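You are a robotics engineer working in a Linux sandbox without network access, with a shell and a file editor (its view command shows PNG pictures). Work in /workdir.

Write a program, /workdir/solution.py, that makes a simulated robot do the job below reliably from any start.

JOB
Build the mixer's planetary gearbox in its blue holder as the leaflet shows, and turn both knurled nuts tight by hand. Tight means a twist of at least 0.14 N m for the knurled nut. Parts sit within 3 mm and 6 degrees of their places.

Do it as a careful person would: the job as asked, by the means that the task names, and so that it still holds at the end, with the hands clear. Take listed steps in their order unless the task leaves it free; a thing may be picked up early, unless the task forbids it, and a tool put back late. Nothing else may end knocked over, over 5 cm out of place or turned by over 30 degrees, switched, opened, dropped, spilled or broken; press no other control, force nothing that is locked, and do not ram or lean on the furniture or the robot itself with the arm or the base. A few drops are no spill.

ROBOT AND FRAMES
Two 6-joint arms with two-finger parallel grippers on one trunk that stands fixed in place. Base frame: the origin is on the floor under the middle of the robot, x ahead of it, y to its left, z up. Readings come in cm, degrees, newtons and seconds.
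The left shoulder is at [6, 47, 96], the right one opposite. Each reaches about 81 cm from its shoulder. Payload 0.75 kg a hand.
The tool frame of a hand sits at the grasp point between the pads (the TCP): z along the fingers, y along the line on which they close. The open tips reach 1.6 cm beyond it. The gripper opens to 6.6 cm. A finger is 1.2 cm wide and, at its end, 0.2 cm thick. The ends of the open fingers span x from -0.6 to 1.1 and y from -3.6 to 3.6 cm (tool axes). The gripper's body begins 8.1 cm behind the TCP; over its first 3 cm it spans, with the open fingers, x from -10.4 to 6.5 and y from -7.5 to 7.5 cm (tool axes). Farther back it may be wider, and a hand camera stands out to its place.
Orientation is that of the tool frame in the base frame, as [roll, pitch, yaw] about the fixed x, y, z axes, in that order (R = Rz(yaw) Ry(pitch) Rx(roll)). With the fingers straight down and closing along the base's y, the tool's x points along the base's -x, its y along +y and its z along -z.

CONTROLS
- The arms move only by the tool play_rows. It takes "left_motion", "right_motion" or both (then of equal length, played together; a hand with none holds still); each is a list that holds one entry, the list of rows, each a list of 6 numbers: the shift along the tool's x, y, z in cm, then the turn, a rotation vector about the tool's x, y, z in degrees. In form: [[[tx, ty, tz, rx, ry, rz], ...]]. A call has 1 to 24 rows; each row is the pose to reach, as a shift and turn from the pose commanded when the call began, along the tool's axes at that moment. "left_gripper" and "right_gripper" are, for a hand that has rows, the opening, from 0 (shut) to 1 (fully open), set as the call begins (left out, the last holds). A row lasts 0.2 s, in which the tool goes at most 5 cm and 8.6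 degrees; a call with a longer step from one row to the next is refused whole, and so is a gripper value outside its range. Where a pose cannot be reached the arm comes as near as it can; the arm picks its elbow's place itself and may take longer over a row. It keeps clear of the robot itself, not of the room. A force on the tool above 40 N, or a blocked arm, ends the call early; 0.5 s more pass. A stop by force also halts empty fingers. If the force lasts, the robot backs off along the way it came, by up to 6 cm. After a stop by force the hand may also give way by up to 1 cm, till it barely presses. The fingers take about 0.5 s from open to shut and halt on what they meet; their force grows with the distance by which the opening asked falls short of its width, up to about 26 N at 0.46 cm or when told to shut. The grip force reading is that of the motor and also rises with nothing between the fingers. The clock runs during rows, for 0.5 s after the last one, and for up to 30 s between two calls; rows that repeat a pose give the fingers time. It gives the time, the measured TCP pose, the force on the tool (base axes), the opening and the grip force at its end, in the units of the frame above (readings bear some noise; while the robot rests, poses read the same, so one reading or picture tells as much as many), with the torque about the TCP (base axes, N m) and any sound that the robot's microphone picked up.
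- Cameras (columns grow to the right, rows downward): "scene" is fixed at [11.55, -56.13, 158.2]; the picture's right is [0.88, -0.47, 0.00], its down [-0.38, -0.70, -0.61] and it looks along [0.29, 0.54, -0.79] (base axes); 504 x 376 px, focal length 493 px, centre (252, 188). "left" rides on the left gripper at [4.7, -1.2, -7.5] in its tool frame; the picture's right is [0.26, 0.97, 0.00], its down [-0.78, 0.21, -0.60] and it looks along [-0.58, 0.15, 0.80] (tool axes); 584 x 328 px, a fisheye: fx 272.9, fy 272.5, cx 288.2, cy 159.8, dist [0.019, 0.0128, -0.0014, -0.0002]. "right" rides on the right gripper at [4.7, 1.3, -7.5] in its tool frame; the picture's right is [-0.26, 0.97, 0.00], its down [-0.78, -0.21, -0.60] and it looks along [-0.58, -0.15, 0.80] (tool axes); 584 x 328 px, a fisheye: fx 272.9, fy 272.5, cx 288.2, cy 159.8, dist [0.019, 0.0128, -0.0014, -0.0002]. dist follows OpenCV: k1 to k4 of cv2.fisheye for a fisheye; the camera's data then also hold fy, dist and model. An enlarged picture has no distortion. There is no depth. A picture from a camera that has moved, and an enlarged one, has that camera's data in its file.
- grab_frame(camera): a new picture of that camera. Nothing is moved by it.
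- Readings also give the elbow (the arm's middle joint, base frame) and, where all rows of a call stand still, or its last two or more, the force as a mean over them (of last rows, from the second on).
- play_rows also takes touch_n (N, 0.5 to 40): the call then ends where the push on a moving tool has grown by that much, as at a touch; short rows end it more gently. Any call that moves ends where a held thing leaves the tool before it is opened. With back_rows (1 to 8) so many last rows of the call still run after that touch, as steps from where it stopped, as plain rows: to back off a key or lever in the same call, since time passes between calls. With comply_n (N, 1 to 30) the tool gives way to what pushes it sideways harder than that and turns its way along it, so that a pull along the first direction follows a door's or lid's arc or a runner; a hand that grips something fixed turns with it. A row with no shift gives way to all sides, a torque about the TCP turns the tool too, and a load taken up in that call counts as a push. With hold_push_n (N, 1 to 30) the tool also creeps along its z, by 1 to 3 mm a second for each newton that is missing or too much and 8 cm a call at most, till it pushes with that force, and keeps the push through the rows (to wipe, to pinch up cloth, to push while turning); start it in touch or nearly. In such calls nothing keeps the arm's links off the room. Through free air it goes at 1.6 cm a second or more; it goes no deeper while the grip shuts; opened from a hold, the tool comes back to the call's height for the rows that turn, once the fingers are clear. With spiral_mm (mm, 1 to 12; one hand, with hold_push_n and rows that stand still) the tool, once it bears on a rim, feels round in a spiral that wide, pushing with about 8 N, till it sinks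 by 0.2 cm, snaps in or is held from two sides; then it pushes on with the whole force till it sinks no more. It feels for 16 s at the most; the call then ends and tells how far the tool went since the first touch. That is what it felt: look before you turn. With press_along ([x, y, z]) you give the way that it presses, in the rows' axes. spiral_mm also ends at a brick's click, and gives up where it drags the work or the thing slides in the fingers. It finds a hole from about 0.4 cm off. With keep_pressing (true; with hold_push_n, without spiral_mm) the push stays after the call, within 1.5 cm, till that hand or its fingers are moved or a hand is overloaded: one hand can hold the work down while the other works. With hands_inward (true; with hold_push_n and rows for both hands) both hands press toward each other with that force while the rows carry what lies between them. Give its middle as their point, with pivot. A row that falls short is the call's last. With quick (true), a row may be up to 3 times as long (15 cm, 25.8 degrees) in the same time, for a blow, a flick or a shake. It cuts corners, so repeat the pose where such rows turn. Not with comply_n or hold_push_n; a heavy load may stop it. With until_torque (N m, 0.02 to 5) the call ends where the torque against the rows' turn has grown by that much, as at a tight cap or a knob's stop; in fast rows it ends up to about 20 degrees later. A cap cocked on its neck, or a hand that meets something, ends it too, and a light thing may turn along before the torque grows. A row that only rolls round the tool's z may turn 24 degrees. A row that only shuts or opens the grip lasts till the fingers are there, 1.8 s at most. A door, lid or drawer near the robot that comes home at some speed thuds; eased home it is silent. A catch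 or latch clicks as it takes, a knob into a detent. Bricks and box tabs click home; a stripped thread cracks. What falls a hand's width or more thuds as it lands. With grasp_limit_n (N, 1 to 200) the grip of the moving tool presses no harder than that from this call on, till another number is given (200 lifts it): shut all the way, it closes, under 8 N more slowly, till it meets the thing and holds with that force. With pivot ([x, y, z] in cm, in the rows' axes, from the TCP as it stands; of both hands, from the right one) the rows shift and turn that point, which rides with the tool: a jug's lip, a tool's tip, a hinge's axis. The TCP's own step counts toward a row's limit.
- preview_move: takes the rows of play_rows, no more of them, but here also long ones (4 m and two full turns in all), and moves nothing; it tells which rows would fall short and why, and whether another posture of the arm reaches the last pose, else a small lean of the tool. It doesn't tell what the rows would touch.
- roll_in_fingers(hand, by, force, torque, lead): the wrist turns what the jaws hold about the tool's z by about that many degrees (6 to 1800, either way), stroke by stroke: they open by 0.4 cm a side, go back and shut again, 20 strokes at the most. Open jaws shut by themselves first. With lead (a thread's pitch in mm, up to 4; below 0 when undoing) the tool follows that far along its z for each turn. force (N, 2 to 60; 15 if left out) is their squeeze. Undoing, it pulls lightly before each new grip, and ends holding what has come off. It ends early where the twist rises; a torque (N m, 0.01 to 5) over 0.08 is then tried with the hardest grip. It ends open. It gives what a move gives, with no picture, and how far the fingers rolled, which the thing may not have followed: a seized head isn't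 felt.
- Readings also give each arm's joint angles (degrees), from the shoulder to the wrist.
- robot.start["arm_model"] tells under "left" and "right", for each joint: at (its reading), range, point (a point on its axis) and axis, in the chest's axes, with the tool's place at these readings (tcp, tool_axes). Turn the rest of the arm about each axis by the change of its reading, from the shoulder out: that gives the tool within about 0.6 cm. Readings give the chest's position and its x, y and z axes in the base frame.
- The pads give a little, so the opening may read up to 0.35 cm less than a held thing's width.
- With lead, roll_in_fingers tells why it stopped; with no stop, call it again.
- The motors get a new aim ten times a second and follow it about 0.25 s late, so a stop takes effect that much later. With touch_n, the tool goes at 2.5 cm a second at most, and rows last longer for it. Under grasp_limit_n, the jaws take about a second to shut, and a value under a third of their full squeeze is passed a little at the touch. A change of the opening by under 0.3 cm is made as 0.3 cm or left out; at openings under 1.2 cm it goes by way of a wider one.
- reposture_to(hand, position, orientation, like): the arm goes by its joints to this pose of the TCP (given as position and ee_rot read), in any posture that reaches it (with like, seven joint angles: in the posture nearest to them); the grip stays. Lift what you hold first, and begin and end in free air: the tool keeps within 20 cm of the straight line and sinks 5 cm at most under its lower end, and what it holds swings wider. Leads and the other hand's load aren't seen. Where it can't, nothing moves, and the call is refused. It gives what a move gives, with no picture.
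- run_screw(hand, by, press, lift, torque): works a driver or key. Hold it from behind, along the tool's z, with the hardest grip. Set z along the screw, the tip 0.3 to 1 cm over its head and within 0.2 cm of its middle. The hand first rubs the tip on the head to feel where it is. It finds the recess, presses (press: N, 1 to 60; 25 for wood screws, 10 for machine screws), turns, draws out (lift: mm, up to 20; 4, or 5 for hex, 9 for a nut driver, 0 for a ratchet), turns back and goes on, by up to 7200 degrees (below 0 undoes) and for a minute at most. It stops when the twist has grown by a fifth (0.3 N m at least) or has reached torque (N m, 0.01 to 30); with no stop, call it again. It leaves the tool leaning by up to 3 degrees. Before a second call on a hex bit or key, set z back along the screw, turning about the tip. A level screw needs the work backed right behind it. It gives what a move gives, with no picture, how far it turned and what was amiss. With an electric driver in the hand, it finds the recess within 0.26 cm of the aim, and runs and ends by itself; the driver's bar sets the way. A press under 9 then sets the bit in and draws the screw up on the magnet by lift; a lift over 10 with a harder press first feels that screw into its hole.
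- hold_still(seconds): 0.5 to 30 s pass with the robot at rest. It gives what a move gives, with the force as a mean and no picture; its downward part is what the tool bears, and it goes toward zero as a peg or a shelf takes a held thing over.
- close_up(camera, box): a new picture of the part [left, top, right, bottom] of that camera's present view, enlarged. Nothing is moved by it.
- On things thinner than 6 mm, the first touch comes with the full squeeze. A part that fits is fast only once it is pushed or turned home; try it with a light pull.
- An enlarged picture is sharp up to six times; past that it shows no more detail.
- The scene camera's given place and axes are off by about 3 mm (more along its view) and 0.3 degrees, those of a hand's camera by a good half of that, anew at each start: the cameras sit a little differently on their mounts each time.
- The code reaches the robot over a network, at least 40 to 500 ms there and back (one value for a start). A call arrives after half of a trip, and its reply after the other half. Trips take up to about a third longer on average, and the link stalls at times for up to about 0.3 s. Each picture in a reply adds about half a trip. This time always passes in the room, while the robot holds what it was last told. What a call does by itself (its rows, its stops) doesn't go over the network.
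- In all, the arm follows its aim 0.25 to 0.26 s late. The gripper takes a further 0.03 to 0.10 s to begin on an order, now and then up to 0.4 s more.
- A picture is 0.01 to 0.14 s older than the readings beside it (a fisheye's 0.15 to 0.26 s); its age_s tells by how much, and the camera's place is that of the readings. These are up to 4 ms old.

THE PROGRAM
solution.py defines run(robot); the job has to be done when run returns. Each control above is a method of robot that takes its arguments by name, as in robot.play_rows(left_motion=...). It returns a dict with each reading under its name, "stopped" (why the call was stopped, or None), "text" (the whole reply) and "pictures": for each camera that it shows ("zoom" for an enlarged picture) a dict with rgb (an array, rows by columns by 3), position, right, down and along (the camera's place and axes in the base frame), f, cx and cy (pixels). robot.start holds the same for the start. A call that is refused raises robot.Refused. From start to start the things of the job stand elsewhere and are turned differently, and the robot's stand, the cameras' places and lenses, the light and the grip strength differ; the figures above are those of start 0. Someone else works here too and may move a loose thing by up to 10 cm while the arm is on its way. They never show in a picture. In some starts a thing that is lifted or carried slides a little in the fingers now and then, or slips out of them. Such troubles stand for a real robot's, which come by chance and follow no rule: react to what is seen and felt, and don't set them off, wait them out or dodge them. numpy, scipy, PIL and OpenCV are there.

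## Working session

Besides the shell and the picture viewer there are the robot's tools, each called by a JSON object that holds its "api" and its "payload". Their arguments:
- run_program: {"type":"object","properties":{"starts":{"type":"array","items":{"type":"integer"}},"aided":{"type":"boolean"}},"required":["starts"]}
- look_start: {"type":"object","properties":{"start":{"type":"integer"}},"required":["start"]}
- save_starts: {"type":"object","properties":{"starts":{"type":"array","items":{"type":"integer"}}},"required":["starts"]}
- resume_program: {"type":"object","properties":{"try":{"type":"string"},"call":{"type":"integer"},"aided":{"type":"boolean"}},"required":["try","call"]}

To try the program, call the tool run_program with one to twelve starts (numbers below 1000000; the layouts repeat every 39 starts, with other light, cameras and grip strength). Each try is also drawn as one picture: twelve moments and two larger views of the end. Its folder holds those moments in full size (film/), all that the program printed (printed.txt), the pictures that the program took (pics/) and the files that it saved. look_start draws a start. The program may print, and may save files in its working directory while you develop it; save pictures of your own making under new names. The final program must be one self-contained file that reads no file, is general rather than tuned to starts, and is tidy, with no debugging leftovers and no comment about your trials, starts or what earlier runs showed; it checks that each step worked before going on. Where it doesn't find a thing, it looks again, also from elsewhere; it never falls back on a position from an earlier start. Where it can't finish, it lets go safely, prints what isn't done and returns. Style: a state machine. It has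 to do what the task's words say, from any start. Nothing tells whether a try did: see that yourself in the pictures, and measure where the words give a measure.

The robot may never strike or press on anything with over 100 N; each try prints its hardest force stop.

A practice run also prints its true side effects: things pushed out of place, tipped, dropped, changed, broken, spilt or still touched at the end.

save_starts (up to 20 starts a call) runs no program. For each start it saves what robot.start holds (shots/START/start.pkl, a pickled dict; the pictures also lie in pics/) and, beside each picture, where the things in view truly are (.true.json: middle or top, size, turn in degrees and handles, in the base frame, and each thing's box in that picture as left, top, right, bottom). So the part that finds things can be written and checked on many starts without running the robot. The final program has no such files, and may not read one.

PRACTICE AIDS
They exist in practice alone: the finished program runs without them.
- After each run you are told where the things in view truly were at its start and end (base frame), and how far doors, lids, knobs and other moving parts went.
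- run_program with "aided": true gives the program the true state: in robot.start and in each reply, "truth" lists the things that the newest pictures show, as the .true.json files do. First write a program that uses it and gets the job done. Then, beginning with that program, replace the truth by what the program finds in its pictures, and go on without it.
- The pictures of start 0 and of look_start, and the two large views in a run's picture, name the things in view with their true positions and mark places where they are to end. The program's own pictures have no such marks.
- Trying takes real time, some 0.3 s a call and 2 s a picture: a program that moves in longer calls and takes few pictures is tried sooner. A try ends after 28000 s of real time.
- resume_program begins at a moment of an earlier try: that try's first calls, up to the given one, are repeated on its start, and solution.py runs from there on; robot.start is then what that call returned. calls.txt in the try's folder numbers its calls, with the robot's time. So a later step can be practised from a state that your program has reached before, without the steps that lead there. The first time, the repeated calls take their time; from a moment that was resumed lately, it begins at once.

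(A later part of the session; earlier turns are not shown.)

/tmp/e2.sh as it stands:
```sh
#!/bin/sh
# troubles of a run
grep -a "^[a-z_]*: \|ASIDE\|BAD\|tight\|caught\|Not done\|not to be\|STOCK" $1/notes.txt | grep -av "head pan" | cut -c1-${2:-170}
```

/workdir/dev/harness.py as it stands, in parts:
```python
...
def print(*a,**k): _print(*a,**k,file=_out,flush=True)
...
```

```bash
cd /workdir; for d in runs/059_*; do echo "== $d"; sh /tmp/e2.sh $d | cut -c1-220 | head -40; done
```

```text
== runs/059_start28
89: STOCK [('black planet carrier', [54.7, -23.1, 76.0], 0)] 19 []
1057: tight 0.02 0.18 [0.08 0.17 0.18 0.19 0.18 0.16 0.15 0.12 0.17 0.12]
1379: tight 0.00 0.18 [0.13 0.22 0.14 0.14 0.12 0.2  0.12 0.14 0.15 0.14 0.17 0.14 0.19]
The gearbox is built and its nuts are tight.
== runs/059_start29
88: STOCK [('black planet carrier', [59.0, -14.5, 76.0], 0)] 19 []
88: == output carrier right -35 220 0 1.27 ASIDE [47.66  7.77 77.  ] 0.00
pick: the large bearing is not where it was
1286: tight 0.06 0.16 [0.12 0.17 0.14 0.11 0.11 0.21 0.13 0.17 0.17 0.16 0.12 0.07 0.15 0.12 0.08 0.11 0.1  0.09 0.09 0.1  0.11 0.09]
1526: tight 0.02 0.24 [0.08 0.15 0.18 0.24 0.21 0.24 0.27 0.25 0.21 0.2 ]
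The gearbox is built and its nuts are tight.
== runs/059_start30
110: STOCK [('black planet carrier', [50.0, -23.7, 76.0], 0), ('output carrier', [49.0, -32.9, 74.6], 71)] 19 []
pick: stopped in row 4 (right hand): the held thing left the tool; the commanded pose is now the measured one
1089: tight 0.01 0.25 [0.08 0.09 0.1  0.23 0.2  0.27 0.2  0.25 0.23 0.25]
1353: tight 0.01 0.25 [0.07 0.16 0.23 0.25 0.23 0.22 0.21 0.26 0.24 0.26]
The gearbox is built and its nuts are tight.
== runs/059_start31
92: STOCK [('output carrier', [46.1, 5.5, 74.6], 0), ('black planet carrier', [50.5, -13.2, 76.0], 0)] 19 []
92: == output carrier left -10 70 0 0.26 ASIDE [46.06  5.55 77.6 ] 0.00
1040: tight 0.01 0.23 [0.06 0.09 0.15 0.24 0.23 0.22 0.2  0.23 0.25 0.2 ]
1272: tight 0.00 0.27 [0.08 0.07 0.21 0.22 0.19 0.23 0.25 0.27 0.29 0.3 ]
The gearbox is built and its nuts are tight.
== runs/059_start32
84: STOCK [('black planet carrier', [51.1, -20.2, 76.0], 0)] 19 []
84: == output carrier right -30 240 0 1.01 ASIDE [51.22  3.84 77.  ] 0.00
1117: tight 0.03 0.14 [0.08 0.1  0.18 0.14 0.15 0.13 0.15 0.09 0.14 0.1  0.12 0.12 0.07 0.08 0.08 0.07 0.07 0.1  0.13 0.11 0.11 0.1 ]
tighten: the nut does not get tight
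1239: tight 0.02 0.14 [0.1  0.14 0.1  0.13 0.13 0.1  0.14 0.12 0.09 0.15 0.11 0.09 0.1  0.07 0.12 0.13 0.1  0.11 0.17 0.14 0.07 0.1 ]
1457: tight 0.01 0.20 [0.11 0.08 0.17 0.23 0.23 0.17 0.19 0.18 0.15 0.14]
Not done: a nut showed a twist of only 0.14 N m when the fingers slipped
== runs/059_start33
167: STOCK [('black planet carrier', [49.3, -19.1, 76.0], 0)] 19 []
1142: tight 0.03 0.20 [0.11 0.17 0.11 0.14 0.07 0.19 0.16 0.13 0.22 0.22]
1370: tight 0.00 0.23 [0.07 0.14 0.23 0.16 0.18 0.23 0.25 0.22 0.23 0.27]
The gearbox is built and its nuts are tight.
== runs/059_start34
98: STOCK [('black planet carrier', [49.3, -11.7, 76.0], 0), ('output carrier', [49.2, 4.1, 74.6], 69)] 19 []
98: == output carrier left -85 170 180 0.49 ASIDE [51.99  3.86 75.71] 68.67
1112: tight 0.00 0.19 [0.11 0.14 0.19 0.17 0.14 0.15 0.18 0.21 0.19 0.15]
pick: stopped in row 6 (right hand): the held thing left the tool; the commanded pose is now the measured one
1144: == knurled nut right 140 30 0 7.49 ASIDE [ 37.21 -17.03  74.99] 177.49
set_down: the knurled nut is not where it was
1433: tight 0.00 0.19 [0.14 0.15 0.21 0.18 0.18 0.16 0.15 0.19 0.19 0.14]
The gearbox is built and its nuts are tight.
== runs/059_start99
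201: STOCK [('output carrier', [59.7, -4.9, 74.6], 70), ('black planet carrier', [60.5, -21.2, 76.0], 0)] 19 []
201: == output carrier right -100 200 180 3.47 ASIDE [62.55 -4.89 75.62] 70.36
1247: tight 0.04 0.21 [0.07 0.09 0.06 0.13 0.24 0.17 0.26 0.2  0.2  0.17]
1515: tight -0.02 0.23 [0.15 0.16 0.12 0.18 0.25 0.23 0.2  0.23 0.2  0.1 ]
The gearbox is built and its nuts are tight.
```

```bash
cd /workdir; grep -n "def " src/h_job.py | head -150; grep -n "def tighten" -A95 src/h_job.py
```

```text
45:    def __init__(self, robot):
63:    def run(self):
80:    def step(self):
84:    def seat(self):
89:    def rest(self):
94:    def lacking(self):
100:    def go(self, arm, target, opening=FULL_OPENING):
111:    def park(self, arm):
117:    def find_holder(self):
133:    def calibrate(self):
162:    def look_round(self, point, fresh, lean=-20, turned=0, missed=()):
187:    def survey(self):
193:    def search(self):
215:    def choose(self):
224:        def room(thing):
229:        def plans():
249:    def plan_fitting(self, thing, start):
254:    def next_step(self):
262:    def locate(self, search):
281:    def reach(self, tool_of, opening):
287:        def target(height=0.0):
305:    def drag(self):
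327:    def pick(self):
342:    def look_at_held(self):
346:    def follow_grip(self, view):
363:    def check_grip(self, view):
369:    def sight_gearbox(self, height, search=0.0):
387:    def carrying_to(self, goal, height):
394:    def lower(self):
431:    def centre_carrier(self):
441:    def sight_stud(self):
449:    def insert(self):
452:        def target(height):
455:        def watch(search=0.0):
461:        def home(height, aside, tilt, tried):
486:    def let_go(self, resting):
497:    def see_seated(self, view):
513:    def check(self):
547:    def set_down(self):
574:    def watch_nut(self, search=0.0):
586:    def reach_nut(self, spans, depth, opening):
598:    def turn_nut(self, force=200):
617:    def screw(self):
632:    def tighten(self):
659:    def recover(self):
689:    def give_up(self):
700:    def finish(self):
708:def run(robot):
632:    def tighten(self):
633-        """Go on in short strokes with a low, hard grip, till the fingers have slipped on the nut many
634-        times under a twist that is well over tight. The first strokes, with open fingers, tell what
635-        twist the arm's own friction shows."""
636-        self.reach_nut([30], 0.45, 2.8)
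637-        idle = np.median([self.turn_nut(0) for _ in range(3)])
638-        slips, felt = [], 0.0
639-        for count in range(45):
640-            twist = self.turn_nut() - idle
641-            if twist > 0.06:
642-                slips.append(twist)
643-                felt = np.percentile(slips, 80)
644-            if len(slips) >= (10 if felt > 1.25 * TIGHT else 22):
645-                break
646-            if count % 6 == 5:
647-                self.watch_nut()
648-        note("tight", idle, felt, np.array(slips))
649-        if len(slips) < 7 or (felt < TIGHT and not self.failed_strokes):
650-            raise Trouble("the nut does not get tight")
651-        if felt < TIGHT:
652-            self.doubts.append(f"a nut showed a twist of only {felt:.2f} N m when the fingers slipped")
653-        self.arm.rise(3.5, 0.3)
654-        self.watch_nut(0.6)
655-        return State.NEXT_STEP
656-
657-    # When things go wrong ----------------------------------------------------------------------
658-
659-    def recover(self):
660-        """Get the hand free, and find out where things stand."""
661-        world, arm, plan, state = self.world, self.arm, self.plan, self.interrupted
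662-        if arm:
663-            arm.send([arm.aim])
664-        if plan and self.grip is not None and arm.opening > 0.4:
665-            self.failed.append(plan)
666-            arm.rise(2 + self.step.entry, 0.2)
667-            self.plan = plan_aside(world, [arm], plan.thing, self.failed, plan) or plan
668-            return State.GIVE_UP if self.plan is plan else State.SET_DOWN
669-        self.grip = None
670-        if arm:
671-            if arm.asked == 0:
672-                arm.grip(arm.opening + 0.8)
673-            arm.rise(max(2, BENCH + 13 - arm.tool[2, 3]), 0.3)
674-            arm.grip(FULL_OPENING)
675-        if self.setbacks >= PATIENCE:
676-            return State.GIVE_UP
677-        if plan is None:
678-            return state
679-        if state in (State.SCREW, State.TIGHTEN):
680-            self.failed_strokes.append(self.stroke or plan)
681-            return State.CHECK
682-        self.failed.append(plan)
683-        if state is State.CHECK or (state is State.INSERT and length((arm.tool - self.seat)[:2, 3]) < 6):
684-            return State.CHECK
685-        world.forget(plan.thing)
686-        self.plan, self.last_seen = None, np.r_[arm.tool[:2, 3], BENCH]
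687-        return State.SEARCH
688-
689-    def give_up(self):
690-        """Leave what is still in the hand on whatever lies under it."""
691-        arm = self.arm
692-        if self.grip is not None:
693-            with contextlib.suppress(Trouble):
694-                arm.slide(shifted(arm.tool, UP * (BENCH + 1 - arm.tool[2, 3])), 0.2, touch_n=6)
695-            self.grip = None
696-            arm.grip(arm.opening + 1)
697-            arm.rise(8, 0.3)
698-        return State.FINISH
699-
700-    def finish(self):
701-        undone = [step.kind.name for step in STEPS[len(self.built):]] + self.doubts
702-        print("Not done: " + ", ".join(undone) if undone else "The gearbox is built and its nuts are tight.")
703-        if self.arm:
704-            self.park(self.arm)
705-        return State.END
706-
707-
708-def run(robot):
709-    Job(robot).run()
```

```bash
cd /workdir; sed -n 1040,1245p runs/059_start32/notes.txt | cut -c1-230 | head -150; ls runs/059_start32 | head -30
```

```text
calls.txt
dbg_0002.jpg
dbg_0006.jpg
dbg_0009.jpg
dbg_0011.jpg
dbg_0013.jpg
dbg_0016.jpg
dbg_0018.jpg
dbg_0019.jpg
dbg_0023.jpg
dbg_0026.jpg
dbg_0029.jpg
dbg_0031.jpg
dbg_0033.jpg
dbg_0036.jpg
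dbg_0038.jpg
dbg_0039.jpg
dbg_0043.jpg
dbg_0047.jpg
dbg_0048.jpg
dbg_0049.jpg
dbg_0050.jpg
dbg_0052.jpg
dbg_0053.jpg
dbg_0057.jpg
dbg_0058.jpg
dbg_0059.jpg
dbg_0061.jpg
dbg_0062.jpg
dbg_0063.jpg
```

```bash
cd /workdir; sed -n 570,632p src/h_job.py; sed -n '/^1040:/,/^1245:/p' runs/059_start32/notes.txt | cut -c1-200 | head -100; grep -an "^10[0-9][0-9]:\|^11[0-9][0-9]:\|^12[0-4][0-9]:" runs/059_start32/notes.txt | cut -c1-200 | head -150
```

```text
        return State.CHOOSE

    # Turning a nut -----------------------------------------------------------------------------

    def watch_nut(self, search=0.0):
        """Correct how the arm stands to the nut. Returns the nut's height over its seat."""
        self.sight_gearbox(1, search)
        view = self.arm.look(NUT.middle(self.rest), 2.2)
        frame = self.see_seated(view)
        nut_truth(self, self.turned)
        if frame is None:
            raise Trouble("the nut is not where it should be on its stud")
        seen = on_same_ray(view, NUT, frame, NUT.middle(self.rest)[2])
        self.arm.correct(pose(0.7 * (seen - self.rest)[:3, 3]), view)
        return frame[2, 3] - self.seat[2, 3]

    def reach_nut(self, spans, depth, opening):
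        """Plan a stroke, and bring the open fingers round the nut."""
        stroke = self.stroke = plan_stroke(self.world, self.arms, self.plan.thing, self.seat,
                                           spans, depth, opening, self.failed_strokes)
        note("strokes", stroke.arm.name, stroke.lean, stroke.first, stroke.span)
        self.go(stroke.arm, stroke.tool(self.rest, height=3 + depth))
        self.watch_nut(1.0)
        self.arm.grip(opening)
        self.arm.slide(stroke.tool(self.rest, height=1.3 + depth), 0.4)
        self.watch_nut()
        self.arm.settle(stroke.tool(self.rest), under=0.2)

    def turn_nut(self, force=200):
        """One stroke, there and back. Returns the twist at its end."""
        arm, stroke = self.arm, self.stroke
        arm.settle(stroke.tool(self.rest), within=0.15, under=0.2)
        if force:
            arm.grip(0, force)
            if not arm.holds(NUT):
                raise Trouble("the fingers did not shut on the nut")
        stroke.play(self.rest, 0, 1)
        twist, miss = arm.torque[2], arm.miss(stroke.tool(self.rest, 1), PINCH)
        note("stroke", self.turned, force, arm.torque, arm.force, arm.opening, miss, stroke.drift)
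        if force:
            arm.grip(stroke.opening)
            self.turned += stroke.span
            if self.turned < RUN_DOWN:
                stroke.drift[:2] -= 0.5 * miss[:2]
        stroke.play(self.rest, 1, 0)
        return twist

    def screw(self):
        """Run the nut down its stud in long strokes."""
        if self.turned + 120 <= RUN_DOWN:
            self.reach_nut(range(30, 121, 10), 0, 3.2)
            for count in range(int(RUN_DOWN - self.turned) // self.stroke.span):
                self.turn_nut(200 if count else 12)
                if count % 5 == 1:
                    self.watch_nut()
            self.arm.rise(3, 0.3)
            height = self.watch_nut(0.6)
            if height > 0.35:
                self.turned = max(0, self.step.release - height) / PITCH * 360
                raise Trouble("the nut does not come down")
        return State.TIGHTEN

    def tighten(self):
1040: placed 0.81 [ 0.03  0.01  0.04 -0.61  0.91  7.4 ]
1042: stroke 2400 200 [-0.04  0.07  0.17] [ 8.   7.8 -4.5] 1.87 [ 0.02 -0.05 -0.02 -0.06  0.23 -0.65] [-0.   -0.01  0.  ]
1046: stroke 2430 200 [-0.07  0.28  0.13] [ 9.7 10.4 -2.4] 1.87 [-0.   -0.02  0.03  0.13  0.17 -0.55] [-0.   -0.01  0.  ]
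1050: stroke 2460 200 [-0.07  0.21  0.15] [10.2 10.7 -2.2] 1.87 [-0.02 -0.09 -0.06 -0.15  0.27 -0.74] [-0.   -0.01  0.  ]
1054: stroke 2490 200 [-0.12  0.25  0.15] [10.7  9.6 -1.8] 1.87 [ 0.02  0.    0.05 -0.18  0.17 -0.66] [-0.   -0.01  0.  ]
1058: stroke 2520 200 [-0.08  0.1   0.1 ] [ 8.7  9.6 -3.6] 1.87 [ 0.02 -0.04  0.04  0.03  0.2  -0.65] [-0.   -0.01  0.  ]
1062: stroke 2550 200 [-0.08  0.23  0.11] [ 9.5 10.5 -1.4] 1.87 [ 0.01 -0.02  0.   -0.02  0.01 -0.57] [-0.   -0.01  0.  ]
1065: gearbox 0.80 614 [-0.02  0.01 -0.   -0.   -0.03  0.04]
1066: placed 0.80 [ 0.03  0.    0.02 -0.61  0.85  8.88]
1068: stroke 2580 200 [-0.16  0.09  0.11] [10.1 10.9 -1.3] 1.87 [-0.01 -0.07 -0.05 -0.04  0.29 -0.49] [-0.   -0.01  0.  ]
1072: stroke 2610 200 [-0.16  0.1   0.1 ] [11.8 12.6 -1.9] 1.87 [ 0.01 -0.06  0.06  0.11  0.12 -0.21] [-0.   -0.01  0.  ]
1077: stroke 2640 200 [ 0.15 -0.01  0.08] [ 2.2  2.6 -5.5] 1.87 [-0.01 -0.04 -0.08  0.02  0.16 -0.4 ] [-0.   -0.01  0.  ]
1081: stroke 2670 200 [-0.07  0.21  0.1 ] [12.  10.9 -2.9] 1.87 [ 0.01 -0.06  0.01 -0.14  0.32 -0.4 ] [-0.   -0.01  0.  ]
1085: stroke 2700 200 [-0.03 -0.01  0.08] [ 6.6  7.4 -3.8] 1.87 [-0.   -0.06  0.02 -0.04  0.29 -0.59] [-0.   -0.01  0.  ]
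1089: stroke 2730 200 [-0.05  0.26  0.08] [10.9 10.8  0.1] 1.87 [-0.03 -0.1   0.   -0.25  0.26 -0.51] [-0.   -0.01  0.  ]
1092: gearbox 0.79 611 [-0.04 -0.01  0.02 -0.01 -0.06 -0.2 ]
1093: placed 0.79 [ 0.02  0.01  0.03 -0.51  1.03  9.83]
1095: stroke 2760 200 [-0.03  0.12  0.09] [ 6.8  6.5 -4.8] 1.87 [ 0.01 -0.01  0.04 -0.04 -0.08 -0.63] [-0.   -0.01  0.  ]
1099: stroke 2790 200 [-0.03 -0.07  0.13] [ 6.5  7.3 -5.5] 1.87 [-0.03 -0.03  0.02  0.07  0.29 -0.69] [-0.   -0.01  0.  ]
1103: stroke 2820 200 [-0.08  0.22  0.16] [11.2 10.7 -1.8] 1.87 [-0.04 -0.04 -0.04  0.03  0.19 -0.5 ] [-0.   -0.01  0.  ]
1107: stroke 2850 200 [-0.02  0.18  0.14] [10.5 11.2 -0.8] 1.87 [-0.02 -0.    0.02 -0.11  0.04 -0.52] [-0.   -0.01  0.  ]
1111: stroke 2880 200 [-0.13  0.04  0.14] [ 8.2  9.4 -3.9] 1.87 [-0.03 -0.04 -0.03  0.04  0.2  -0.7 ] [-0.   -0.01  0.  ]
1115: stroke 2910 200 [-0.16  0.14  0.13] [10.3  9.5 -0.6] 1.87 [-0.01 -0.   -0.04  0.04  0.2  -0.6 ] [-0.   -0.01  0.  ]
1117: tight 0.03 0.14 [0.08 0.1  0.18 0.14 0.15 0.13 0.15 0.09 0.14 0.1  0.12 0.12 0.07 0.08 0.08 0.07 0.07 0.1  0.13 0.11 0.11 0.1 ]
tighten: the nut does not get tight
1122: gearbox 0.80 654 [-0.02 -0.01 -0.   -0.24 -0.28 -0.62]
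1122: placed 0.79 [ 0.09  0.02 -0.   -0.07  0.39 -1.52]
1122: strokes right 10 90 30
1125: gearbox 0.73 1422 [ 0.   -0.14  0.17  0.8   0.01 -1.33]
1126: placed 0.67 [-0.01  0.04 -0.2  -0.08 -0.16 10.41]
1129: gearbox 0.74 1309 [-0.04 -0.07 -0.16  0.18 -0.01  0.16]
1130: placed 0.70 [ 0.05  0.11 -0.03 -0.36  0.03 11.88]
1140: stroke 2940 0 [-0.18  0.06  0.02] [10.7 11.  -1.5] 2.76 [-0.02 -0.06 -0.16 -0.34  0.27 -0.04] [0. 0. 0.]
1142: stroke 2940 0 [-0.19  0.08  0.03] [ 7.4  8.  -0.8] 2.76 [ 0.02 -0.03 -0.15 -0.2   0.09 -0.14] [0. 0. 0.]
1144: stroke 2940 0 [-0.07  0.15 -0.01] [ 9.9  9.1 -1.3] 2.76 [-0.11 -0.08 -0.1  -0.22  0.3   0.27] [0. 0. 0.]
1147: stroke 2940 200 [-0.07  0.11  0.12] [ 5.6  5.1 -6.4] 1.87 [ 0.01 -0.03 -0.05 -0.11  0.18 -0.93] [0. 0. 0.]
1151: stroke 2970 200 [-0.06  0.15  0.16] [ 9.4 10.  -3.3] 1.87 [-0.03 -0.03  0.03 -0.15  0.1  -0.94] [0. 0. 0.]
1155: stroke 3000 200 [-0.02 -0.01  0.12] [ 8.6  7.4 -2.5] 1.87 [-0.05 -0.06  0.02  0.12  0.18 -1.1 ] [0. 0. 0.]
1159: stroke 3030 200 [-0.1   0.07  0.15] [ 8.6  9.4 -3.6] 1.87 [-0.02 -0.04 -0.02  0.08  0.09 -1.11] [0. 0. 0.]
1163: stroke 3060 200 [-0.12  0.17  0.15] [ 9.5 10.3 -2.2] 1.87 [-0.03 -0.05  0.06 -0.05  0.05 -1.13] [0. 0. 0.]
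1167: stroke 3090 200 [-0.08  0.16  0.12] [10.2  9.5 -1.8] 1.87 [-0.03 -0.02 -0.02 -0.02  0.14 -0.92] [0. 0. 0.]
1170: gearbox 0.70 1177 [-0.04 -0.06 -0.03  0.22 -0.06  0.3 ]
1171: placed 0.71 [ 0.05  0.12 -0.01 -0.55 -0.03 -2.85]
1173: stroke 3120 200 [-0.08  0.12  0.16] [11.6 11.1 -1.8] 1.87 [-0.05 -0.05 -0.   -0.23  0.31 -0.84] [0. 0. 0.]
1177: stroke 3150 200 [-0.12  0.12  0.14] [11.6 11.9 -1.2] 1.87 [-0.05 -0.02  0.03  0.    0.08 -0.94] [0. 0. 0.]
1181: stroke 3180 200 [-0.08  0.11  0.11] [ 9.4  9.5 -4.6] 1.87 [-0.03  0.   -0.03  0.08  0.25 -0.82] [0. 0. 0.]
1185: stroke 3210 200 [-0.08  0.08  0.17] [10.  11.3 -2.4] 1.87 [-0.05 -0.06  0.08 -0.1   0.13 -0.64] [0. 0. 0.]
1189: stroke 3240 200 [-0.06  0.14  0.13] [11.  10.6 -1.7] 1.87 [-0.05 -0.04  0.01  0.24  0.16 -0.51] [0. 0. 0.]
1193: stroke 3270 200 [-0.03 -0.03  0.11] [ 8.7  7.4 -4.7] 1.87 [-0.05 -0.03 -0.   -0.2   0.17 -0.45] [0. 0. 0.]
1196: gearbox 0.72 1182 [-0.01 -0.07  0.02  0.    0.01  0.25]
1197: placed 0.71 [ 0.05  0.12 -0.01 -0.59  0.05 -2.09]
1199: stroke 3300 200 [-0.11  0.09  0.12] [ 9.9 10.  -3.4] 1.87 [-0.05 -0.04  0.06  0.03  0.17 -0.48] [0. 0. 0.]
1203: stroke 3330 200 [ 0.14 -0.09  0.09] [ 5.5  6.9 -4.8] 1.87 [-0.06  0.01 -0.04 -0.04  0.01 -0.7 ] [0. 0. 0.]
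1207: stroke 3360 200 [-0.01  0.04  0.14] [ 9.7 10.2 -4.8] 1.87 [-0.04 -0.02  0.08 -0.01  0.09 -0.59] [0. 0. 0.]
1211: stroke 3390 200 [-0.1   0.11  0.15] [10.2 10.1 -1.4] 1.85 [-0.03 -0.    0.01  0.01  0.09 -0.89] [0. 0. 0.]
1215: stroke 3420 200 [-0.07  0.06  0.12] [ 9.4  7.3 -2.7] 1.85 [-0.01 -0.01  0.    0.21  0.3  -0.55] [0. 0. 0.]
1219: stroke 3450 200 [-0.11  0.02  0.13] [ 9.9 10.8 -3. ] 1.85 [-0.04 -0.01 -0.03 -0.03  0.23 -0.88] [0. 0. 0.]
1222: gearbox 0.73 1181 [-0.02 -0.08 -0.    0.01  0.02  0.23]
1223: placed 0.72 [ 0.04  0.12 -0.   -0.52  0.11 10.18]
1225: stroke 3480 200 [-0.11  0.11  0.19] [11.1  9.8 -2.1] 1.85 [-0.05 -0.03  0.05 -0.03  0.25 -0.55] [0. 0. 0.]
1229: stroke 3510 200 [-0.08  0.05  0.16] [ 9.   9.6 -3.6] 1.85 [-0.07 -0.06 -0.04 -0.12  0.07 -0.56] [0. 0. 0.]
1233: stroke 3540 200 [-0.08  0.08  0.09] [10.5 11.1 -3.1] 1.85 [-0.05  0.03  0.02 -0.1   0.08 -0.77] [0. 0. 0.]
1237: stroke 3570 200 [-0.11  0.06  0.12] [10.7  9.7 -3.2] 1.85 [-0.06 -0.07  0.05 -0.02  0.25 -0.84] [0. 0. 0.]
1239: tight 0.02 0.14 [0.1  0.14 0.1  0.13 0.13 0.1  0.14 0.12 0.09 0.15 0.11 0.09 0.1  0.07 0.12 0.13 0.1  0.11 0.17 0.14 0.07 0.1 ]
1242: gearbox 0.77 1368 [-0.02 -0.04  0.01 -0.27  0.09  0.11]
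1243: placed 0.65 [ 0.04  0.1  -0.03 -0.38 -0.03 10.63]
1243: T 17 2819
1243: == knurled nut right -25 0 250 0.61  [ 39.55 -20.96  74.95] 0.00
1245: locate knurled nut 0.84 [-0.23  0.3  -0.03 -0.27 -0.11  0.06]
420:1002: stroke 2130 200 [0.01 0.25 0.06] [10.7 10.  -1.3] 1.90 [-0.04 -0.03  0.    0.23 -0.12 -0.18] [-0.   -0.01  0.  ]
421:1006: stroke 2160 200 [-0.07  0.24  0.11] [10.6  9.7 -2.1] 1.87 [-0.01 -0.02 -0.    0.09  0.04 -0.57] [-0.   -0.01  0.  ]
422:1010: stroke 2190 200 [ 0.09 -0.04  0.13] [-0.6  0.7 -7.3] 1.90 [ 0.04 -0.03 -0.04 -0.07  0.2  -0.76] [-0.   -0.01  0.  ]
423:1013: gearbox 0.79 608 [-0.01  0.03  0.09 -0.09  0.12 -0.31]
424:1014: placed 0.80 [ 0.04  0.01  0.03 -0.69  1.04  0.82]
425:1016: stroke 2220 200 [-0.18  0.14  0.21] [11.2 11.2 -1.1] 1.87 [-0.01 -0.09  0.07  0.15  0.32 -1.05] [-0.   -0.01  0.  ]
426:1020: stroke 2250 200 [-0.12  0.16  0.17] [10.7 11.6 -2.2] 1.87 [-0.   -0.08  0.    0.05  0.03 -0.68] [-0.   -0.01  0.  ]
427:1024: stroke 2280 200 [-0.17  0.16  0.18] [ 8.7  7.7 -2.8] 1.87 [ 0.01 -0.02 -0.04 -0.05  0.38 -0.85] [-0.   -0.01  0.  ]
428:1028: stroke 2310 200 [-0.08  0.16  0.16] [11.9 12.3 -1.8] 1.87 [-0.02 -0.09 -0.   -0.13  0.1  -0.68] [-0.   -0.01  0.  ]
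429:1032: stroke 2340 200 [-0.21  0.12  0.18] [10.8 10.9 -1.8] 1.87 [-0.01 -0.08 -0.03  0.02  0.25 -0.76] [-0.   -0.01  0.  ]
430:1036: stroke 2370 200 [-0.06  0.21  0.12] [11.3 11.1 -2.4] 1.87 [ 0.03 -0.04  0.03  0.03  0.34 -0.45] [-0.   -0.01  0.  ]
431:1039: gearbox 0.79 606 [-0.04  0.   -0.01 -0.02  0.17  0.04]
432:1040: placed 0.81 [ 0.03  0.01  0.04 -0.61  0.91  7.4 ]
433:1042: stroke 2400 200 [-0.04  0.07  0.17] [ 8.   7.8 -4.5] 1.87 [ 0.02 -0.05 -0.02 -0.06  0.23 -0.65] [-0.   -0.01  0.  ]
434:1046: stroke 2430 200 [-0.07  0.28  0.13] [ 9.7 10.4 -2.4] 1.87 [-0.   -0.02  0.03  0.13  0.17 -0.55] [-0.   -0.01  0.  ]
435:1050: stroke 2460 200 [-0.07  0.21  0.15] [10.2 10.7 -2.2] 1.87 [-0.02 -0.09 -0.06 -0.15  0.27 -0.74] [-0.   -0.01  0.  ]
436:1054: stroke 2490 200 [-0.12  0.25  0.15] [10.7  9.6 -1.8] 1.87 [ 0.02  0.    0.05 -0.18  0.17 -0.66] [-0.   -0.01  0.  ]
437:1058: stroke 2520 200 [-0.08  0.1   0.1 ] [ 8.7  9.6 -3.6] 1.87 [ 0.02 -0.04  0.04  0.03  0.2  -0.65] [-0.   -0.01  0.  ]
438:1062: stroke 2550 200 [-0.08  0.23  0.11] [ 9.5 10.5 -1.4] 1.87 [ 0.01 -0.02  0.   -0.02  0.01 -0.57] [-0.   -0.01  0.  ]
439:1065: gearbox 0.80 614 [-0.02  0.01 -0.   -0.   -0.03  0.04]
440:1066: placed 0.80 [ 0.03  0.    0.02 -0.61  0.85  8.88]
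441:1068: stroke 2580 200 [-0.16  0.09  0.11] [10.1 10.9 -1.3] 1.87 [-0.01 -0.07 -0.05 -0.04  0.29 -0.49] [-0.   -0.01  0.  ]
442:1072: stroke 2610 200 [-0.16  0.1   0.1 ] [11.8 12.6 -1.9] 1.87 [ 0.01 -0.06  0.06  0.11  0.12 -0.21] [-0.   -0.01  0.  ]
443:1077: stroke 2640 200 [ 0.15 -0.01  0.08] [ 2.2  2.6 -5.5] 1.87 [-0.01 -0.04 -0.08  0.02  0.16 -0.4 ] [-0.   -0.01  0.  ]
444:1081: stroke 2670 200 [-0.07  0.21  0.1 ] [12.  10.9 -2.9] 1.87 [ 0.01 -0.06  0.01 -0.14  0.32 -0.4 ] [-0.   -0.01  0.  ]
445:1085: stroke 2700 200 [-0.03 -0.01  0.08] [ 6.6  7.4 -3.8] 1.87 [-0.   -0.06  0.02 -0.04  0.29 -0.59] [-0.   -0.01  0.  ]
446:1089: stroke 2730 200 [-0.05  0.26  0.08] [10.9 10.8  0.1] 1.87 [-0.03 -0.1   0.   -0.25  0.26 -0.51] [-0.   -0.01  0.  ]
447:1092: gearbox 0.79 611 [-0.04 -0.01  0.02 -0.01 -0.06 -0.2 ]
448:1093: placed 0.79 [ 0.02  0.01  0.03 -0.51  1.03  9.83]
449:1095: stroke 2760 200 [-0.03  0.12  0.09] [ 6.8  6.5 -4.8] 1.87 [ 0.01 -0.01  0.04 -0.04 -0.08 -0.63] [-0.   -0.01  0.  ]
450:1099: stroke 2790 200 [-0.03 -0.07  0.13] [ 6.5  7.3 -5.5] 1.87 [-0.03 -0.03  0.02  0.07  0.29 -0.69] [-0.   -0.01  0.  ]
451:1103: stroke 2820 200 [-0.08  0.22  0.16] [11.2 10.7 -1.8] 1.87 [-0.04 -0.04 -0.04  0.03  0.19 -0.5 ] [-0.   -0.01  0.  ]
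452:1107: stroke 2850 200 [-0.02  0.18  0.14] [10.5 11.2 -0.8] 1.87 [-0.02 -0.    0.02 -0.11  0.04 -0.52] [-0.   -0.01  0.  ]
453:1111: stroke 2880 200 [-0.13  0.04  0.14] [ 8.2  9.4 -3.9] 1.87 [-0.03 -0.04 -0.03  0.04  0.2  -0.7 ] [-0.   -0.01  0.  ]
454:1115: stroke 2910 200 [-0.16  0.14  0.13] [10.3  9.5 -0.6] 1.87 [-0.01 -0.   -0.04  0.04  0.2  -0.6 ] [-0.   -0.01  0.  ]
455:1117: tight 0.03 0.14 [0.08 0.1  0.18 0.14 0.15 0.13 0.15 0.09 0.14 0.1  0.12 0.12 0.07 0.08 0.08 0.07 0.07 0.1  0.13 0.11 0.11 0.1 ]
457:1122: gearbox 0.80 654 [-0.02 -0.01 -0.   -0.24 -0.28 -0.62]
458:1122: placed 0.79 [ 0.09  0.02 -0.   -0.07  0.39 -1.52]
459:1122: strokes right 10 90 30
460:1125: gearbox 0.73 1422 [ 0.   -0.14  0.17  0.8   0.01 -1.33]
461:1126: placed 0.67 [-0.01  0.04 -0.2  -0.08 -0.16 10.41]
462:1129: gearbox 0.74 1309 [-0.04 -0.07 -0.16  0.18 -0.01  0.16]
463:1130: placed 0.70 [ 0.05  0.11 -0.03 -0.36  0.03 11.88]
464:1140: stroke 2940 0 [-0.18  0.06  0.02] [10.7 11.  -1.5] 2.76 [-0.02 -0.06 -0.16 -0.34  0.27 -0.04] [0. 0. 0.]
465:1142: stroke 2940 0 [-0.19  0.08  0.03] [ 7.4  8.  -0.8] 2.76 [ 0.02 -0.03 -0.15 -0.2   0.09 -0.14] [0. 0. 0.]
466:1144: stroke 2940 0 [-0.07  0.15 -0.01] [ 9.9  9.1 -1.3] 2.76 [-0.11 -0.08 -0.1  -0.22  0.3   0.27] [0. 0. 0.]
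467:1147: stroke 2940 200 [-0.07  0.11  0.12] [ 5.6  5.1 -6.4] 1.87 [ 0.01 -0.03 -0.05 -0.11  0.18 -0.93] [0. 0. 0.]
468:1151: stroke 2970 200 [-0.06  0.15  0.16] [ 9.4 10.  -3.3] 1.87 [-0.03 -0.03  0.03 -0.15  0.1  -0.94] [0. 0. 0.]
469:1155: stroke 3000 200 [-0.02 -0.01  0.12] [ 8.6  7.4 -2.5] 1.87 [-0.05 -0.06  0.02  0.12  0.18 -1.1 ] [0. 0. 0.]
470:1159: stroke 3030 200 [-0.1   0.07  0.15] [ 8.6  9.4 -3.6] 1.87 [-0.02 -0.04 -0.02  0.08  0.09 -1.11] [0. 0. 0.]
471:1163: stroke 3060 200 [-0.12  0.17  0.15] [ 9.5 10.3 -2.2] 1.87 [-0.03 -0.05  0.06 -0.05  0.05 -1.13] [0. 0. 0.]
472:1167: stroke 3090 200 [-0.08  0.16  0.12] [10.2  9.5 -1.8] 1.87 [-0.03 -0.02 -0.02 -0.02  0.14 -0.92] [0. 0. 0.]
473:1170: gearbox 0.70 1177 [-0.04 -0.06 -0.03  0.22 -0.06  0.3 ]
474:1171: placed 0.71 [ 0.05  0.12 -0.01 -0.55 -0.03 -2.85]
475:1173: stroke 3120 200 [-0.08  0.12  0.16] [11.6 11.1 -1.8] 1.87 [-0.05 -0.05 -0.   -0.23  0.31 -0.84] [0. 0. 0.]
476:1177: stroke 3150 200 [-0.12  0.12  0.14] [11.6 11.9 -1.2] 1.87 [-0.05 -0.02  0.03  0.    0.08 -0.94] [0. 0. 0.]
477:1181: stroke 3180 200 [-0.08  0.11  0.11] [ 9.4  9.5 -4.6] 1.87 [-0.03  0.   -0.03  0.08  0.25 -0.82] [0. 0. 0.]
478:1185: stroke 3210 200 [-0.08  0.08  0.17] [10.  11.3 -2.4] 1.87 [-0.05 -0.06  0.08 -0.1   0.13 -0.64] [0. 0. 0.]
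479:1189: stroke 3240 200 [-0.06  0.14  0.13] [11.  10.6 -1.7] 1.87 [-0.05 -0.04  0.01  0.24  0.16 -0.51] [0. 0. 0.]
480:1193: stroke 3270 200 [-0.03 -0.03  0.11] [ 8.7  7.4 -4.7] 1.87 [-0.05 -0.03 -0.   -0.2   0.17 -0.45] [0. 0. 0.]
481:1196: gearbox 0.72 1182 [-0.01 -0.07  0.02  0.    0.01  0.25]
482:1197: placed 0.71 [ 0.05  0.12 -0.01 -0.59  0.05 -2.09]
483:1199: stroke 3300 200 [-0.11  0.09  0.12] [ 9.9 10.  -3.4] 1.87 [-0.05 -0.04  0.06  0.03  0.17 -0.48] [0. 0. 0.]
484:1203: stroke 3330 200 [ 0.14 -0.09  0.09] [ 5.5  6.9 -4.8] 1.87 [-0.06  0.01 -0.04 -0.04  0.01 -0.7 ] [0. 0. 0.]
485:1207: stroke 3360 200 [-0.01  0.04  0.14] [ 9.7 10.2 -4.8] 1.87 [-0.04 -0.02  0.08 -0.01  0.09 -0.59] [0. 0. 0.]
486:1211: stroke 3390 200 [-0.1   0.11  0.15] [10.2 10.1 -1.4] 1.85 [-0.03 -0.    0.01  0.01  0.09 -0.89] [0. 0. 0.]
487:1215: stroke 3420 200 [-0.07  0.06  0.12] [ 9.4  7.3 -2.7] 1.85 [-0.01 -0.01  0.    0.21  0.3  -0.55] [0. 0. 0.]
488:1219: stroke 3450 200 [-0.11  0.02  0.13] [ 9.9 10.8 -3. ] 1.85 [-0.04 -0.01 -0.03 -0.03  0.23 -0.88] [0. 0. 0.]
489:1222: gearbox 0.73 1181 [-0.02 -0.08 -0.    0.01  0.02  0.23]
490:1223: placed 0.72 [ 0.04  0.12 -0.   -0.52  0.11 10.18]
491:1225: stroke 3480 200 [-0.11  0.11  0.19] [11.1  9.8 -2.1] 1.85 [-0.05 -0.03  0.05 -0.03  0.25 -0.55] [0. 0. 0.]
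492:1229: stroke 3510 200 [-0.08  0.05  0.16] [ 9.   9.6 -3.6] 1.85 [-0.07 -0.06 -0.04 -0.12  0.07 -0.56] [0. 0. 0.]
493:1233: stroke 3540 200 [-0.08  0.08  0.09] [10.5 11.1 -3.1] 1.85 [-0.05  0.03  0.02 -0.1   0.08 -0.77] [0. 0. 0.]
494:1237: stroke 3570 200 [-0.11  0.06  0.12] [10.7  9.7 -3.2] 1.85 [-0.06 -0.07  0.05 -0.02  0.25 -0.84] [0. 0. 0.]
495:1239: tight 0.02 0.14 [0.1  0.14 0.1  0.13 0.13 0.1  0.14 0.12 0.09 0.15 0.11 0.09 0.1  0.07 0.12 0.13 0.1  0.11 0.17 0.14 0.07 0.1 ]
496:1242: gearbox 0.77 1368 [-0.02 -0.04  0.01 -0.27  0.09  0.11]
497:1243: placed 0.65 [ 0.04  0.1  -0.03 -0.38 -0.03 10.63]
498:1243: T 17 2819
499:1243: == knurled nut right -25 0 250 0.61  [ 39.55 -20.96  74.95] 0.00
500:1245: locate knurled nut 0.84 [-0.23  0.3  -0.03 -0.27 -0.11  0.06]
501:1248: locate knurled nut 0.82 [ 0.    0.02 -0.04 -0.24 -0.09  0.06]
```

```bash
cd /workdir; for d in runs/05[3-9]_*; do [ -f $d/notes.txt ] && grep -a "strokes\|: tight" $d/notes.txt | awk -v d=$(basename $d) '/strokes/{s=$3" "$4" "$5" "$6} /tight/{print d, s, $3, $4}'; done; grep -n "def plan_stroke" -A48 src/*.py | cut -d- -f2- | cut -c1-160; grep -n "class Stroke" -A40 src/*.py | cut -d- -f2-| cut -c1-160
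```

```text
057_start20 right 0 90 30 0.00 0.22
057_start20 right -15 280 30 -0.01 0.13
057_start20 right 10 70 30 0.01 0.17
057_start22 right -15 270 30 0.04 0.12
057_start22 right 15 80 30 0.00 0.13
057_start22 left -15 120 30 0.02 0.17
057_start23 left -15 130 30 0.04 0.15
057_start23 left 25 320 30 0.04 0.18
057_start24 left -5 120 30 -0.01 0.19
057_start24 left -15 120 30 0.03 0.22
057_start25 right -15 270 30 0.02 0.14
057_start25 right 10 70 30 0.01 0.18
057_start25 right 0 270 30 0.02 0.21
059_start28 right -5 270 30 0.02 0.18
059_start28 right 20 70 30 0.00 0.18
059_start29 left 25 320 30 0.06 0.16
059_start29 left -15 130 30 0.02 0.24
059_start30 right 0 90 30 0.01 0.25
059_start30 right -10 280 30 0.01 0.25
059_start31 left 0 110 30 0.01 0.23
059_start31 left 0 80 30 0.00 0.27
059_start32 right -10 280 30 0.03 0.14
059_start32 right 10 90 30 0.02 0.14
059_start32 left -10 110 30 0.01 0.20
059_start33 left -10 110 30 0.03 0.20
059_start33 right -5 280 30 0.00 0.23
059_start34 left 0 90 30 0.00 0.19
059_start34 left -10 110 30 0.00 0.19
059_start99 left -25 130 30 0.04 0.21
059_start99 right -25 260 30 -0.02 0.23
src/f_world.py:430:def plan_stroke(world, arms, nut, seat, spans, depth, opening, failed):
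431-    """The longest easy stroke round a nut. A deep grip holds best with the fingers upright."""
432-    strokes = []
433-    for arm in arms:
434-        costs = stances(world, arm, nut, shifted(seat, -UP * depth), opening, 3)
435-        angles = {stance: arm.angles_for(tool_for(NUT, seat, *stance)) for stance in costs}
436-        for (lean, first), span in itertools.product(costs, spans):
437-            way = [(lean, yaw % 360) for yaw in range(first - span, first + 1, 10)]
438-            worst = max(costs.get(stance, np.inf) for stance in way)
439-            if worst < np.inf and np.abs(np.diff([angles[stance] for stance in way], axis=0)).max() < 20:
440-                tried = sum(other.arm is arm and abs(other.lean - lean) < 12 for other in failed)
441-                cost = 300 / span + worst + tried + depth * (lean / 10) ** 2
442-                strokes.append(Stroke(arm, lean, first, span, depth, opening, cost))
443-    if not strokes:
444-        raise Trouble("there is no room to turn the nut")
445-    return cheapest(strokes)
446-
447-
448-def open_for(kind):
449-    return min(kind.width + 1.6, FULL_OPENING)
450-
451-
452-def lifted(arm, angles, level):
453-    """Raise the arm at its shoulder till the whole gripper is above a level."""
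454-    angles = angles.copy()
455-    for _ in range(3):
456-        points = carry(arm.tool_at(angles), HAND_CORNERS)
457-        lowest = points[points[:, 2].argmin()]
458-        angles[SHOULDER] -= max(0, level - lowest[2]) / length((lowest - arm.chain.shoulder)[:2]) / RAD
459-    return angles
460-
461-
462-def drawn_back(arm, angles, foot):
463-    """Draw the arm back till the whole gripper is before the row of leaflets."""
464-    for _ in range(2):
465-        x, _, z = carry(arm.tool_at(angles), HAND_CORNERS).T
466-        depth = (x - foot - (z - BENCH) * 15 / 27)[z < BENCH + 31].max(initial=-9) + 4
467-        if depth > 0:
468-            angles = angles + np.r_[np.linalg.solve(arm.chain.rates(angles)[:3, :3], (-depth, 0, 0)), 0, 0, 0]
469-    return angles
470-
471-
472-def way_over(arm, target, foot, level):
473-    """Joint angles that lead to a pose, above a level and before the leaflets."""
474-    start, (end,) = arm.angles, arm.through([target])
475-    count = int(np.abs(end - start).max() / 5) + 2
476-    over = [lifted(arm, angles, level) for angles in np.linspace(start, end, count)]
477-    path = [start, over[0], *(drawn_back(arm, angles, foot) for angles in over), over[-1], end]
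478-    return np.array([angles for pair in itertools.pairwise(path) for angles in np.linspace(*pair, 4)[1:]])
src/f_world.py:410:class Stroke:
411-    """The clockwise way of the fingers round a nut."""
412-
413-    arm: Arm
414-    lean: float
415-    first: float
416-    span: float
417-    depth: float  # how much lower than to carry it they grip
418-    opening: float  # on the way back
419-    cost: float
420-    drift: np.ndarray = field(default_factory=lambda: np.zeros(3))  # of the arm's readings, by its end
421-
422-    def tool(self, nut, share=0.0, height=0.0):
423-        tool = tool_for(NUT, nut, self.lean, self.first - share * self.span)
424-        return shifted(tool, UP * (height - self.depth) + share * self.drift)
425-
426-    def play(self, nut, start, end):
427-        self.arm.glide(self.arm.through(self.tool(nut, share) for share in np.linspace(start, end, 16)[1:]))
428-
429-
430-def plan_stroke(world, arms, nut, seat, spans, depth, opening, failed):
431-    """The longest easy stroke round a nut. A deep grip holds best with the fingers upright."""
432-    strokes = []
433-    for arm in arms:
434-        costs = stances(world, arm, nut, shifted(seat, -UP * depth), opening, 3)
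435-        angles = {stance: arm.angles_for(tool_for(NUT, seat, *stance)) for stance in costs}
436-        for (lean, first), span in itertools.product(costs, spans):
437-            way = [(lean, yaw % 360) for yaw in range(first - span, first + 1, 10)]
438-            worst = max(costs.get(stance, np.inf) for stance in way)
439-            if worst < np.inf and np.abs(np.diff([angles[stance] for stance in way], axis=0)).max() < 20:
440-                tried = sum(other.arm is arm and abs(other.lean - lean) < 12 for other in failed)
441-                cost = 300 / span + worst + tried + depth * (lean / 10) ** 2
442-                strokes.append(Stroke(arm, lean, first, span, depth, opening, cost))
443-    if not strokes:
444-        raise Trouble("there is no room to turn the nut")
445-    return cheapest(strokes)
446-
447-
448-def open_for(kind):
449-    return min(kind.width + 1.6, FULL_OPENING)
450-
```

```bash
cd /workdir; sed -n 1040,1044p runs/059_start32/calls.txt | cut -c1-400; ls runs/059_start32 | grep -v "^dbg\|^state" | head; grep -n "^NUT\b\|^NUT =" -A8 src/d_parts.py | cut -c1-170; grep -n "PINCH\b" src/*.py | head -5; grep -l "roll_in_fingers" -r dev src runs/*/calls.txt 2>/dev/null | head
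```

```text
1040 1771.8 s close_up
1041 1773.1 s play_rows
1042 1775.8 s play_rows
1043 1777.7 s play_rows
1044 1780.4 s play_rows
calls.txt
film
film.png
log.pkl
notes.txt
pics
printed.txt
solution.py
169:NUT = Kind("knurled nut", nut_shape(), "bronze", 1.9, 2.0, 1.0, 12, lying=(90, 68, 180))
170-BLOCK = Kind("wooden block", block_shape(), "bronze", 2.72, 19.2, 0, 180)
171-GEARBOX = Kind("gearbox", gearbox_shape(), "steel", 10, 5.6, 0, 180)
172-PARTS = [HOUSING, LARGE_BEARING, OUTPUT_CARRIER, STEEL_PLANET, TALL_RING, BLACK_CARRIER,
173-         BRONZE_PLANET, SHORT_RING, PINION, COVER, SMALL_BEARING, NUT]
174-
175-
176-# ----------------------------------------------------------------------------------------------
177-# The gripper, in the tool's frame.
src/d_parts.py:181:PINCH = np.array([0.41, 0, 1.15])
src/d_parts.py:210:HAND_CORNERS = np.vstack([PINCH, *PALM.corners])
src/e_arm.py:234:    def settle(self, target, point=PINCH, within=0.08, under=0.3):
src/f_world.py:181:        reach, upper = length(corners - PINCH), corners[:, 2] < -4
src/f_world.py:201:    return pose(UP * height - rotation @ (PINCH + (to_corner, 0, 0)), rotation)
dev/n4.py
runs/033_start1/calls.txt
```

```bash
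cd /workdir; grep -n "torque" src/e_arm.py src/h_job.py | cut -c1-170; grep -n "def loadlog" -A14 dev/lib.py; grep -n "PATIENCE\|failed_strokes\|doubts\|^TIGHT" src/*.py | cut -c1-170; sed -n 45,78p src/h_job.py; sed -n 254,261p src/h_job.py; sed -n 513,546p src/h_job.py; python3 - <<'P'
import pickle
L=pickle.load(open('/workdir/runs/059_start32/log.pkl','rb'))
print(type(L),len(L)); 
x=L[1043] if isinstance(L,list) else None
print(str(x)[:1500])
P
```

```text
src/e_arm.py:88:        self.torque = np.array(reply[self.name + "_wrist_torque"])
src/h_job.py:607:        twist, miss = arm.torque[2], arm.miss(stroke.tool(self.rest, 1), PINCH)
src/h_job.py:608:        note("stroke", self.turned, force, arm.torque, arm.force, arm.opening, miss, stroke.drift)
src/h_job.py:31:TIGHT = 0.14  # N m
src/h_job.py:34:PATIENCE = 8  # setbacks in one step
src/h_job.py:57:        self.failed_strokes = []
src/h_job.py:60:        self.doubts = []
src/h_job.py:74:                elif self.world is None or self.setbacks > PATIENCE + 2:
src/h_job.py:238:            if self.setbacks < PATIENCE:
src/h_job.py:257:        self.plan, self.failed, self.failed_strokes, self.setbacks, self.turned = None, [], [], 0, 0
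src/h_job.py:545:        return State.SEARCH if self.setbacks < PATIENCE else State.GIVE_UP
src/h_job.py:589:                                           spans, depth, opening, self.failed_strokes)
src/h_job.py:649:        if len(slips) < 7 or (felt < TIGHT and not self.failed_strokes):
src/h_job.py:652:            self.doubts.append(f"a nut showed a twist of only {felt:.2f} N m when the fingers slipped")
src/h_job.py:675:        if self.setbacks >= PATIENCE:
src/h_job.py:680:            self.failed_strokes.append(self.stroke or plan)
src/h_job.py:701:        undone = [step.kind.name for step in STEPS[len(self.built):]] + self.doubts
    def __init__(self, robot):
        self.robot = robot
        self.arms = [Arm(robot, name) for name in ("left", "right")]
        self.scene = SceneCamera(robot)
        self.world = None
        self.arm = None  # the one at work; the other is parked
        self.plan = None
        self.grip = None  # the held part's pose in the tool's frame
        self.built = []
        self.stroke = None
        self.turned = 0  # by how much the step's nut has been turned
        self.failed = []  # the step's plans that did not work
        self.failed_strokes = []
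        self.setbacks = 0
        self.last_seen = None  # where a part went missing
        self.doubts = []
        self.state = self.interrupted = State.FIND_HOLDER

    def run(self):
        while self.state is not State.END:
            try:
                self.state = getattr(self, self.state.name.lower())()
            except (Trouble, self.robot.Refused, ValueError, IndexError, cv2.error) as trouble:
                print(f"{self.state.name.lower()}: {trouble}")
                self.setbacks += 1
                if self.state is State.FINISH:
                    self.state = State.END
                elif self.state is State.GIVE_UP:
                    self.state = State.FINISH
                elif self.world is None or self.setbacks > PATIENCE + 2:
                    self.state = State.GIVE_UP
                elif self.state is not State.RECOVER:
                    self.interrupted, self.state = self.state, State.RECOVER

    def next_step(self):
        self.plan.thing.fitted = True
        self.built.append(self.plan.thing)
        self.plan, self.failed, self.failed_strokes, self.setbacks, self.turned = None, [], [], 0, 0
        return State.FINISH if len(self.built) == len(STEPS) else State.CHOOSE

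    # Taking a part -----------------------------------------------------------------------------

    def check(self):
        """See that the part sits in its place; if one view leaves a doubt, look from other sides."""
        world, thing, kind, views, seated = self.world, self.plan.thing, self.step.kind, [], False
        following = State.SCREW if kind is NUT else State.NEXT_STEP
        thing.frame = pose(self.rest[:3, 3], yaw=yaw_of(thing.frame))
        for stand in (None, (-25, 0), (5, 40), (5, -40)):
            target = stand and find_viewpoint(world, self.arm, carry(self.seat, UP * kind.height), 18, *stand)
            if target is not None:
                self.go(self.arm, target)
            with contextlib.suppress(Trouble):
                views.append(self.sight_gearbox(kind.grip, 1.0 if stand else 0.0))
                seated |= self.see_seated(views[-1]) is not None
            if seated and (stand is None or kind is NUT):
                return following
        if not views:
            raise Trouble("the gearbox is not to be made out")
        others = [(*body, 0.02) for body in world.bodies(thing)]
        match, frame = fit_caught(views[1:] or views, kind, thing.frame, self.step.entry, others)
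        note("caught", match, gap(frame, thing.frame))
        if seated and (match < 0.5 or tilt_of(frame) < 8):
            return following
        aside = length((kind.middle(frame) - self.seat[:3, 3])[:2])
        if kind is LARGE_BEARING and match > 0.5 and aside < 0.3:
            return following  # it is cocked in its bore, and the carrier's shaft will right it
        print(f"check: the {kind.name} does not sit in its place")
        self.failed.append(self.plan)
        self.plan, self.turned, self.setbacks = None, 0, self.setbacks + 1
        if match > 0.5:
            thing.frame = frame
        else:
            world.things.remove(thing)
            self.last_seen = world.holder[:3, 3]
        return State.SEARCH if self.setbacks < PATIENCE else State.GIVE_UP

<class 'list'> 5077
{'fit': 82, 'meta': {'position': array([ 39.73,  28.74, 103.84]), 'right': array([-0.5124, -0.8571,  0.0532]), 'down': array([-0.8053,  0.5011,  0.3168]), 'along': array([-0.2981,  0.1196, -0.947 ]), 'f': 1498.9, 'cx': 519.8, 'cy': 620.5, 'age_s': 0.239, 'bench': array([-0.20216846, -0.1518979 ,  5.2308764 ], dtype=float32)}, 'frame': array([[-4.72505474e-01, -8.31478996e-01, -2.92200713e-01,
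         4.04593417e+01],
       [-8.76017619e-01,  4.79434400e-01,  5.23047538e-02,
         2.86827856e+01],
       [ 9.66007693e-02,  2.80687255e-01, -9.54925629e-01,
         1.04356473e+02],
       [ 0.00000000e+00,  0.00000000e+00,  0.00000000e+00,
         1.00000000e+00]]), 'bodies': [('SMALL_BEARING', array([[ 9.99999953e-01, -1.04594366e-07,  3.06602257e-04,
         3.88979256e+01],
       [ 5.72085353e-08,  9.99999988e-01,  1.54551477e-04,
         3.11502462e+01],
       [-3.06602269e-04, -1.54551453e-04,  9.99999941e-01,
         7.49966525e+01],
       [ 0.00000000e+00,  0.00000000e+00,  0.00000000e+00,
         1.00000000e+00]]))], 'others': [('HOLDER', array([[ 9.99999954e-01, -3.04536173e-04,  0.00000000e+00,
         4.61299804e+01],
       [ 3.04536173e-04,  9.99999954e-01,  0.00000000e+00,
         4.47919123e-01],
       [ 0.00000000e+00,  0.00000000e+00,  1.00000000e+00,
         7.40066112e+01],
       [ 0.00000000e+00,  0.00000000e+00,  0.00000000e+00,
         1.00000000e+00]]), 0.05), (np.float64(6.6), array([[ 6.94042091e-01, -6.70920054e-01,  2.61097408e-01,
```

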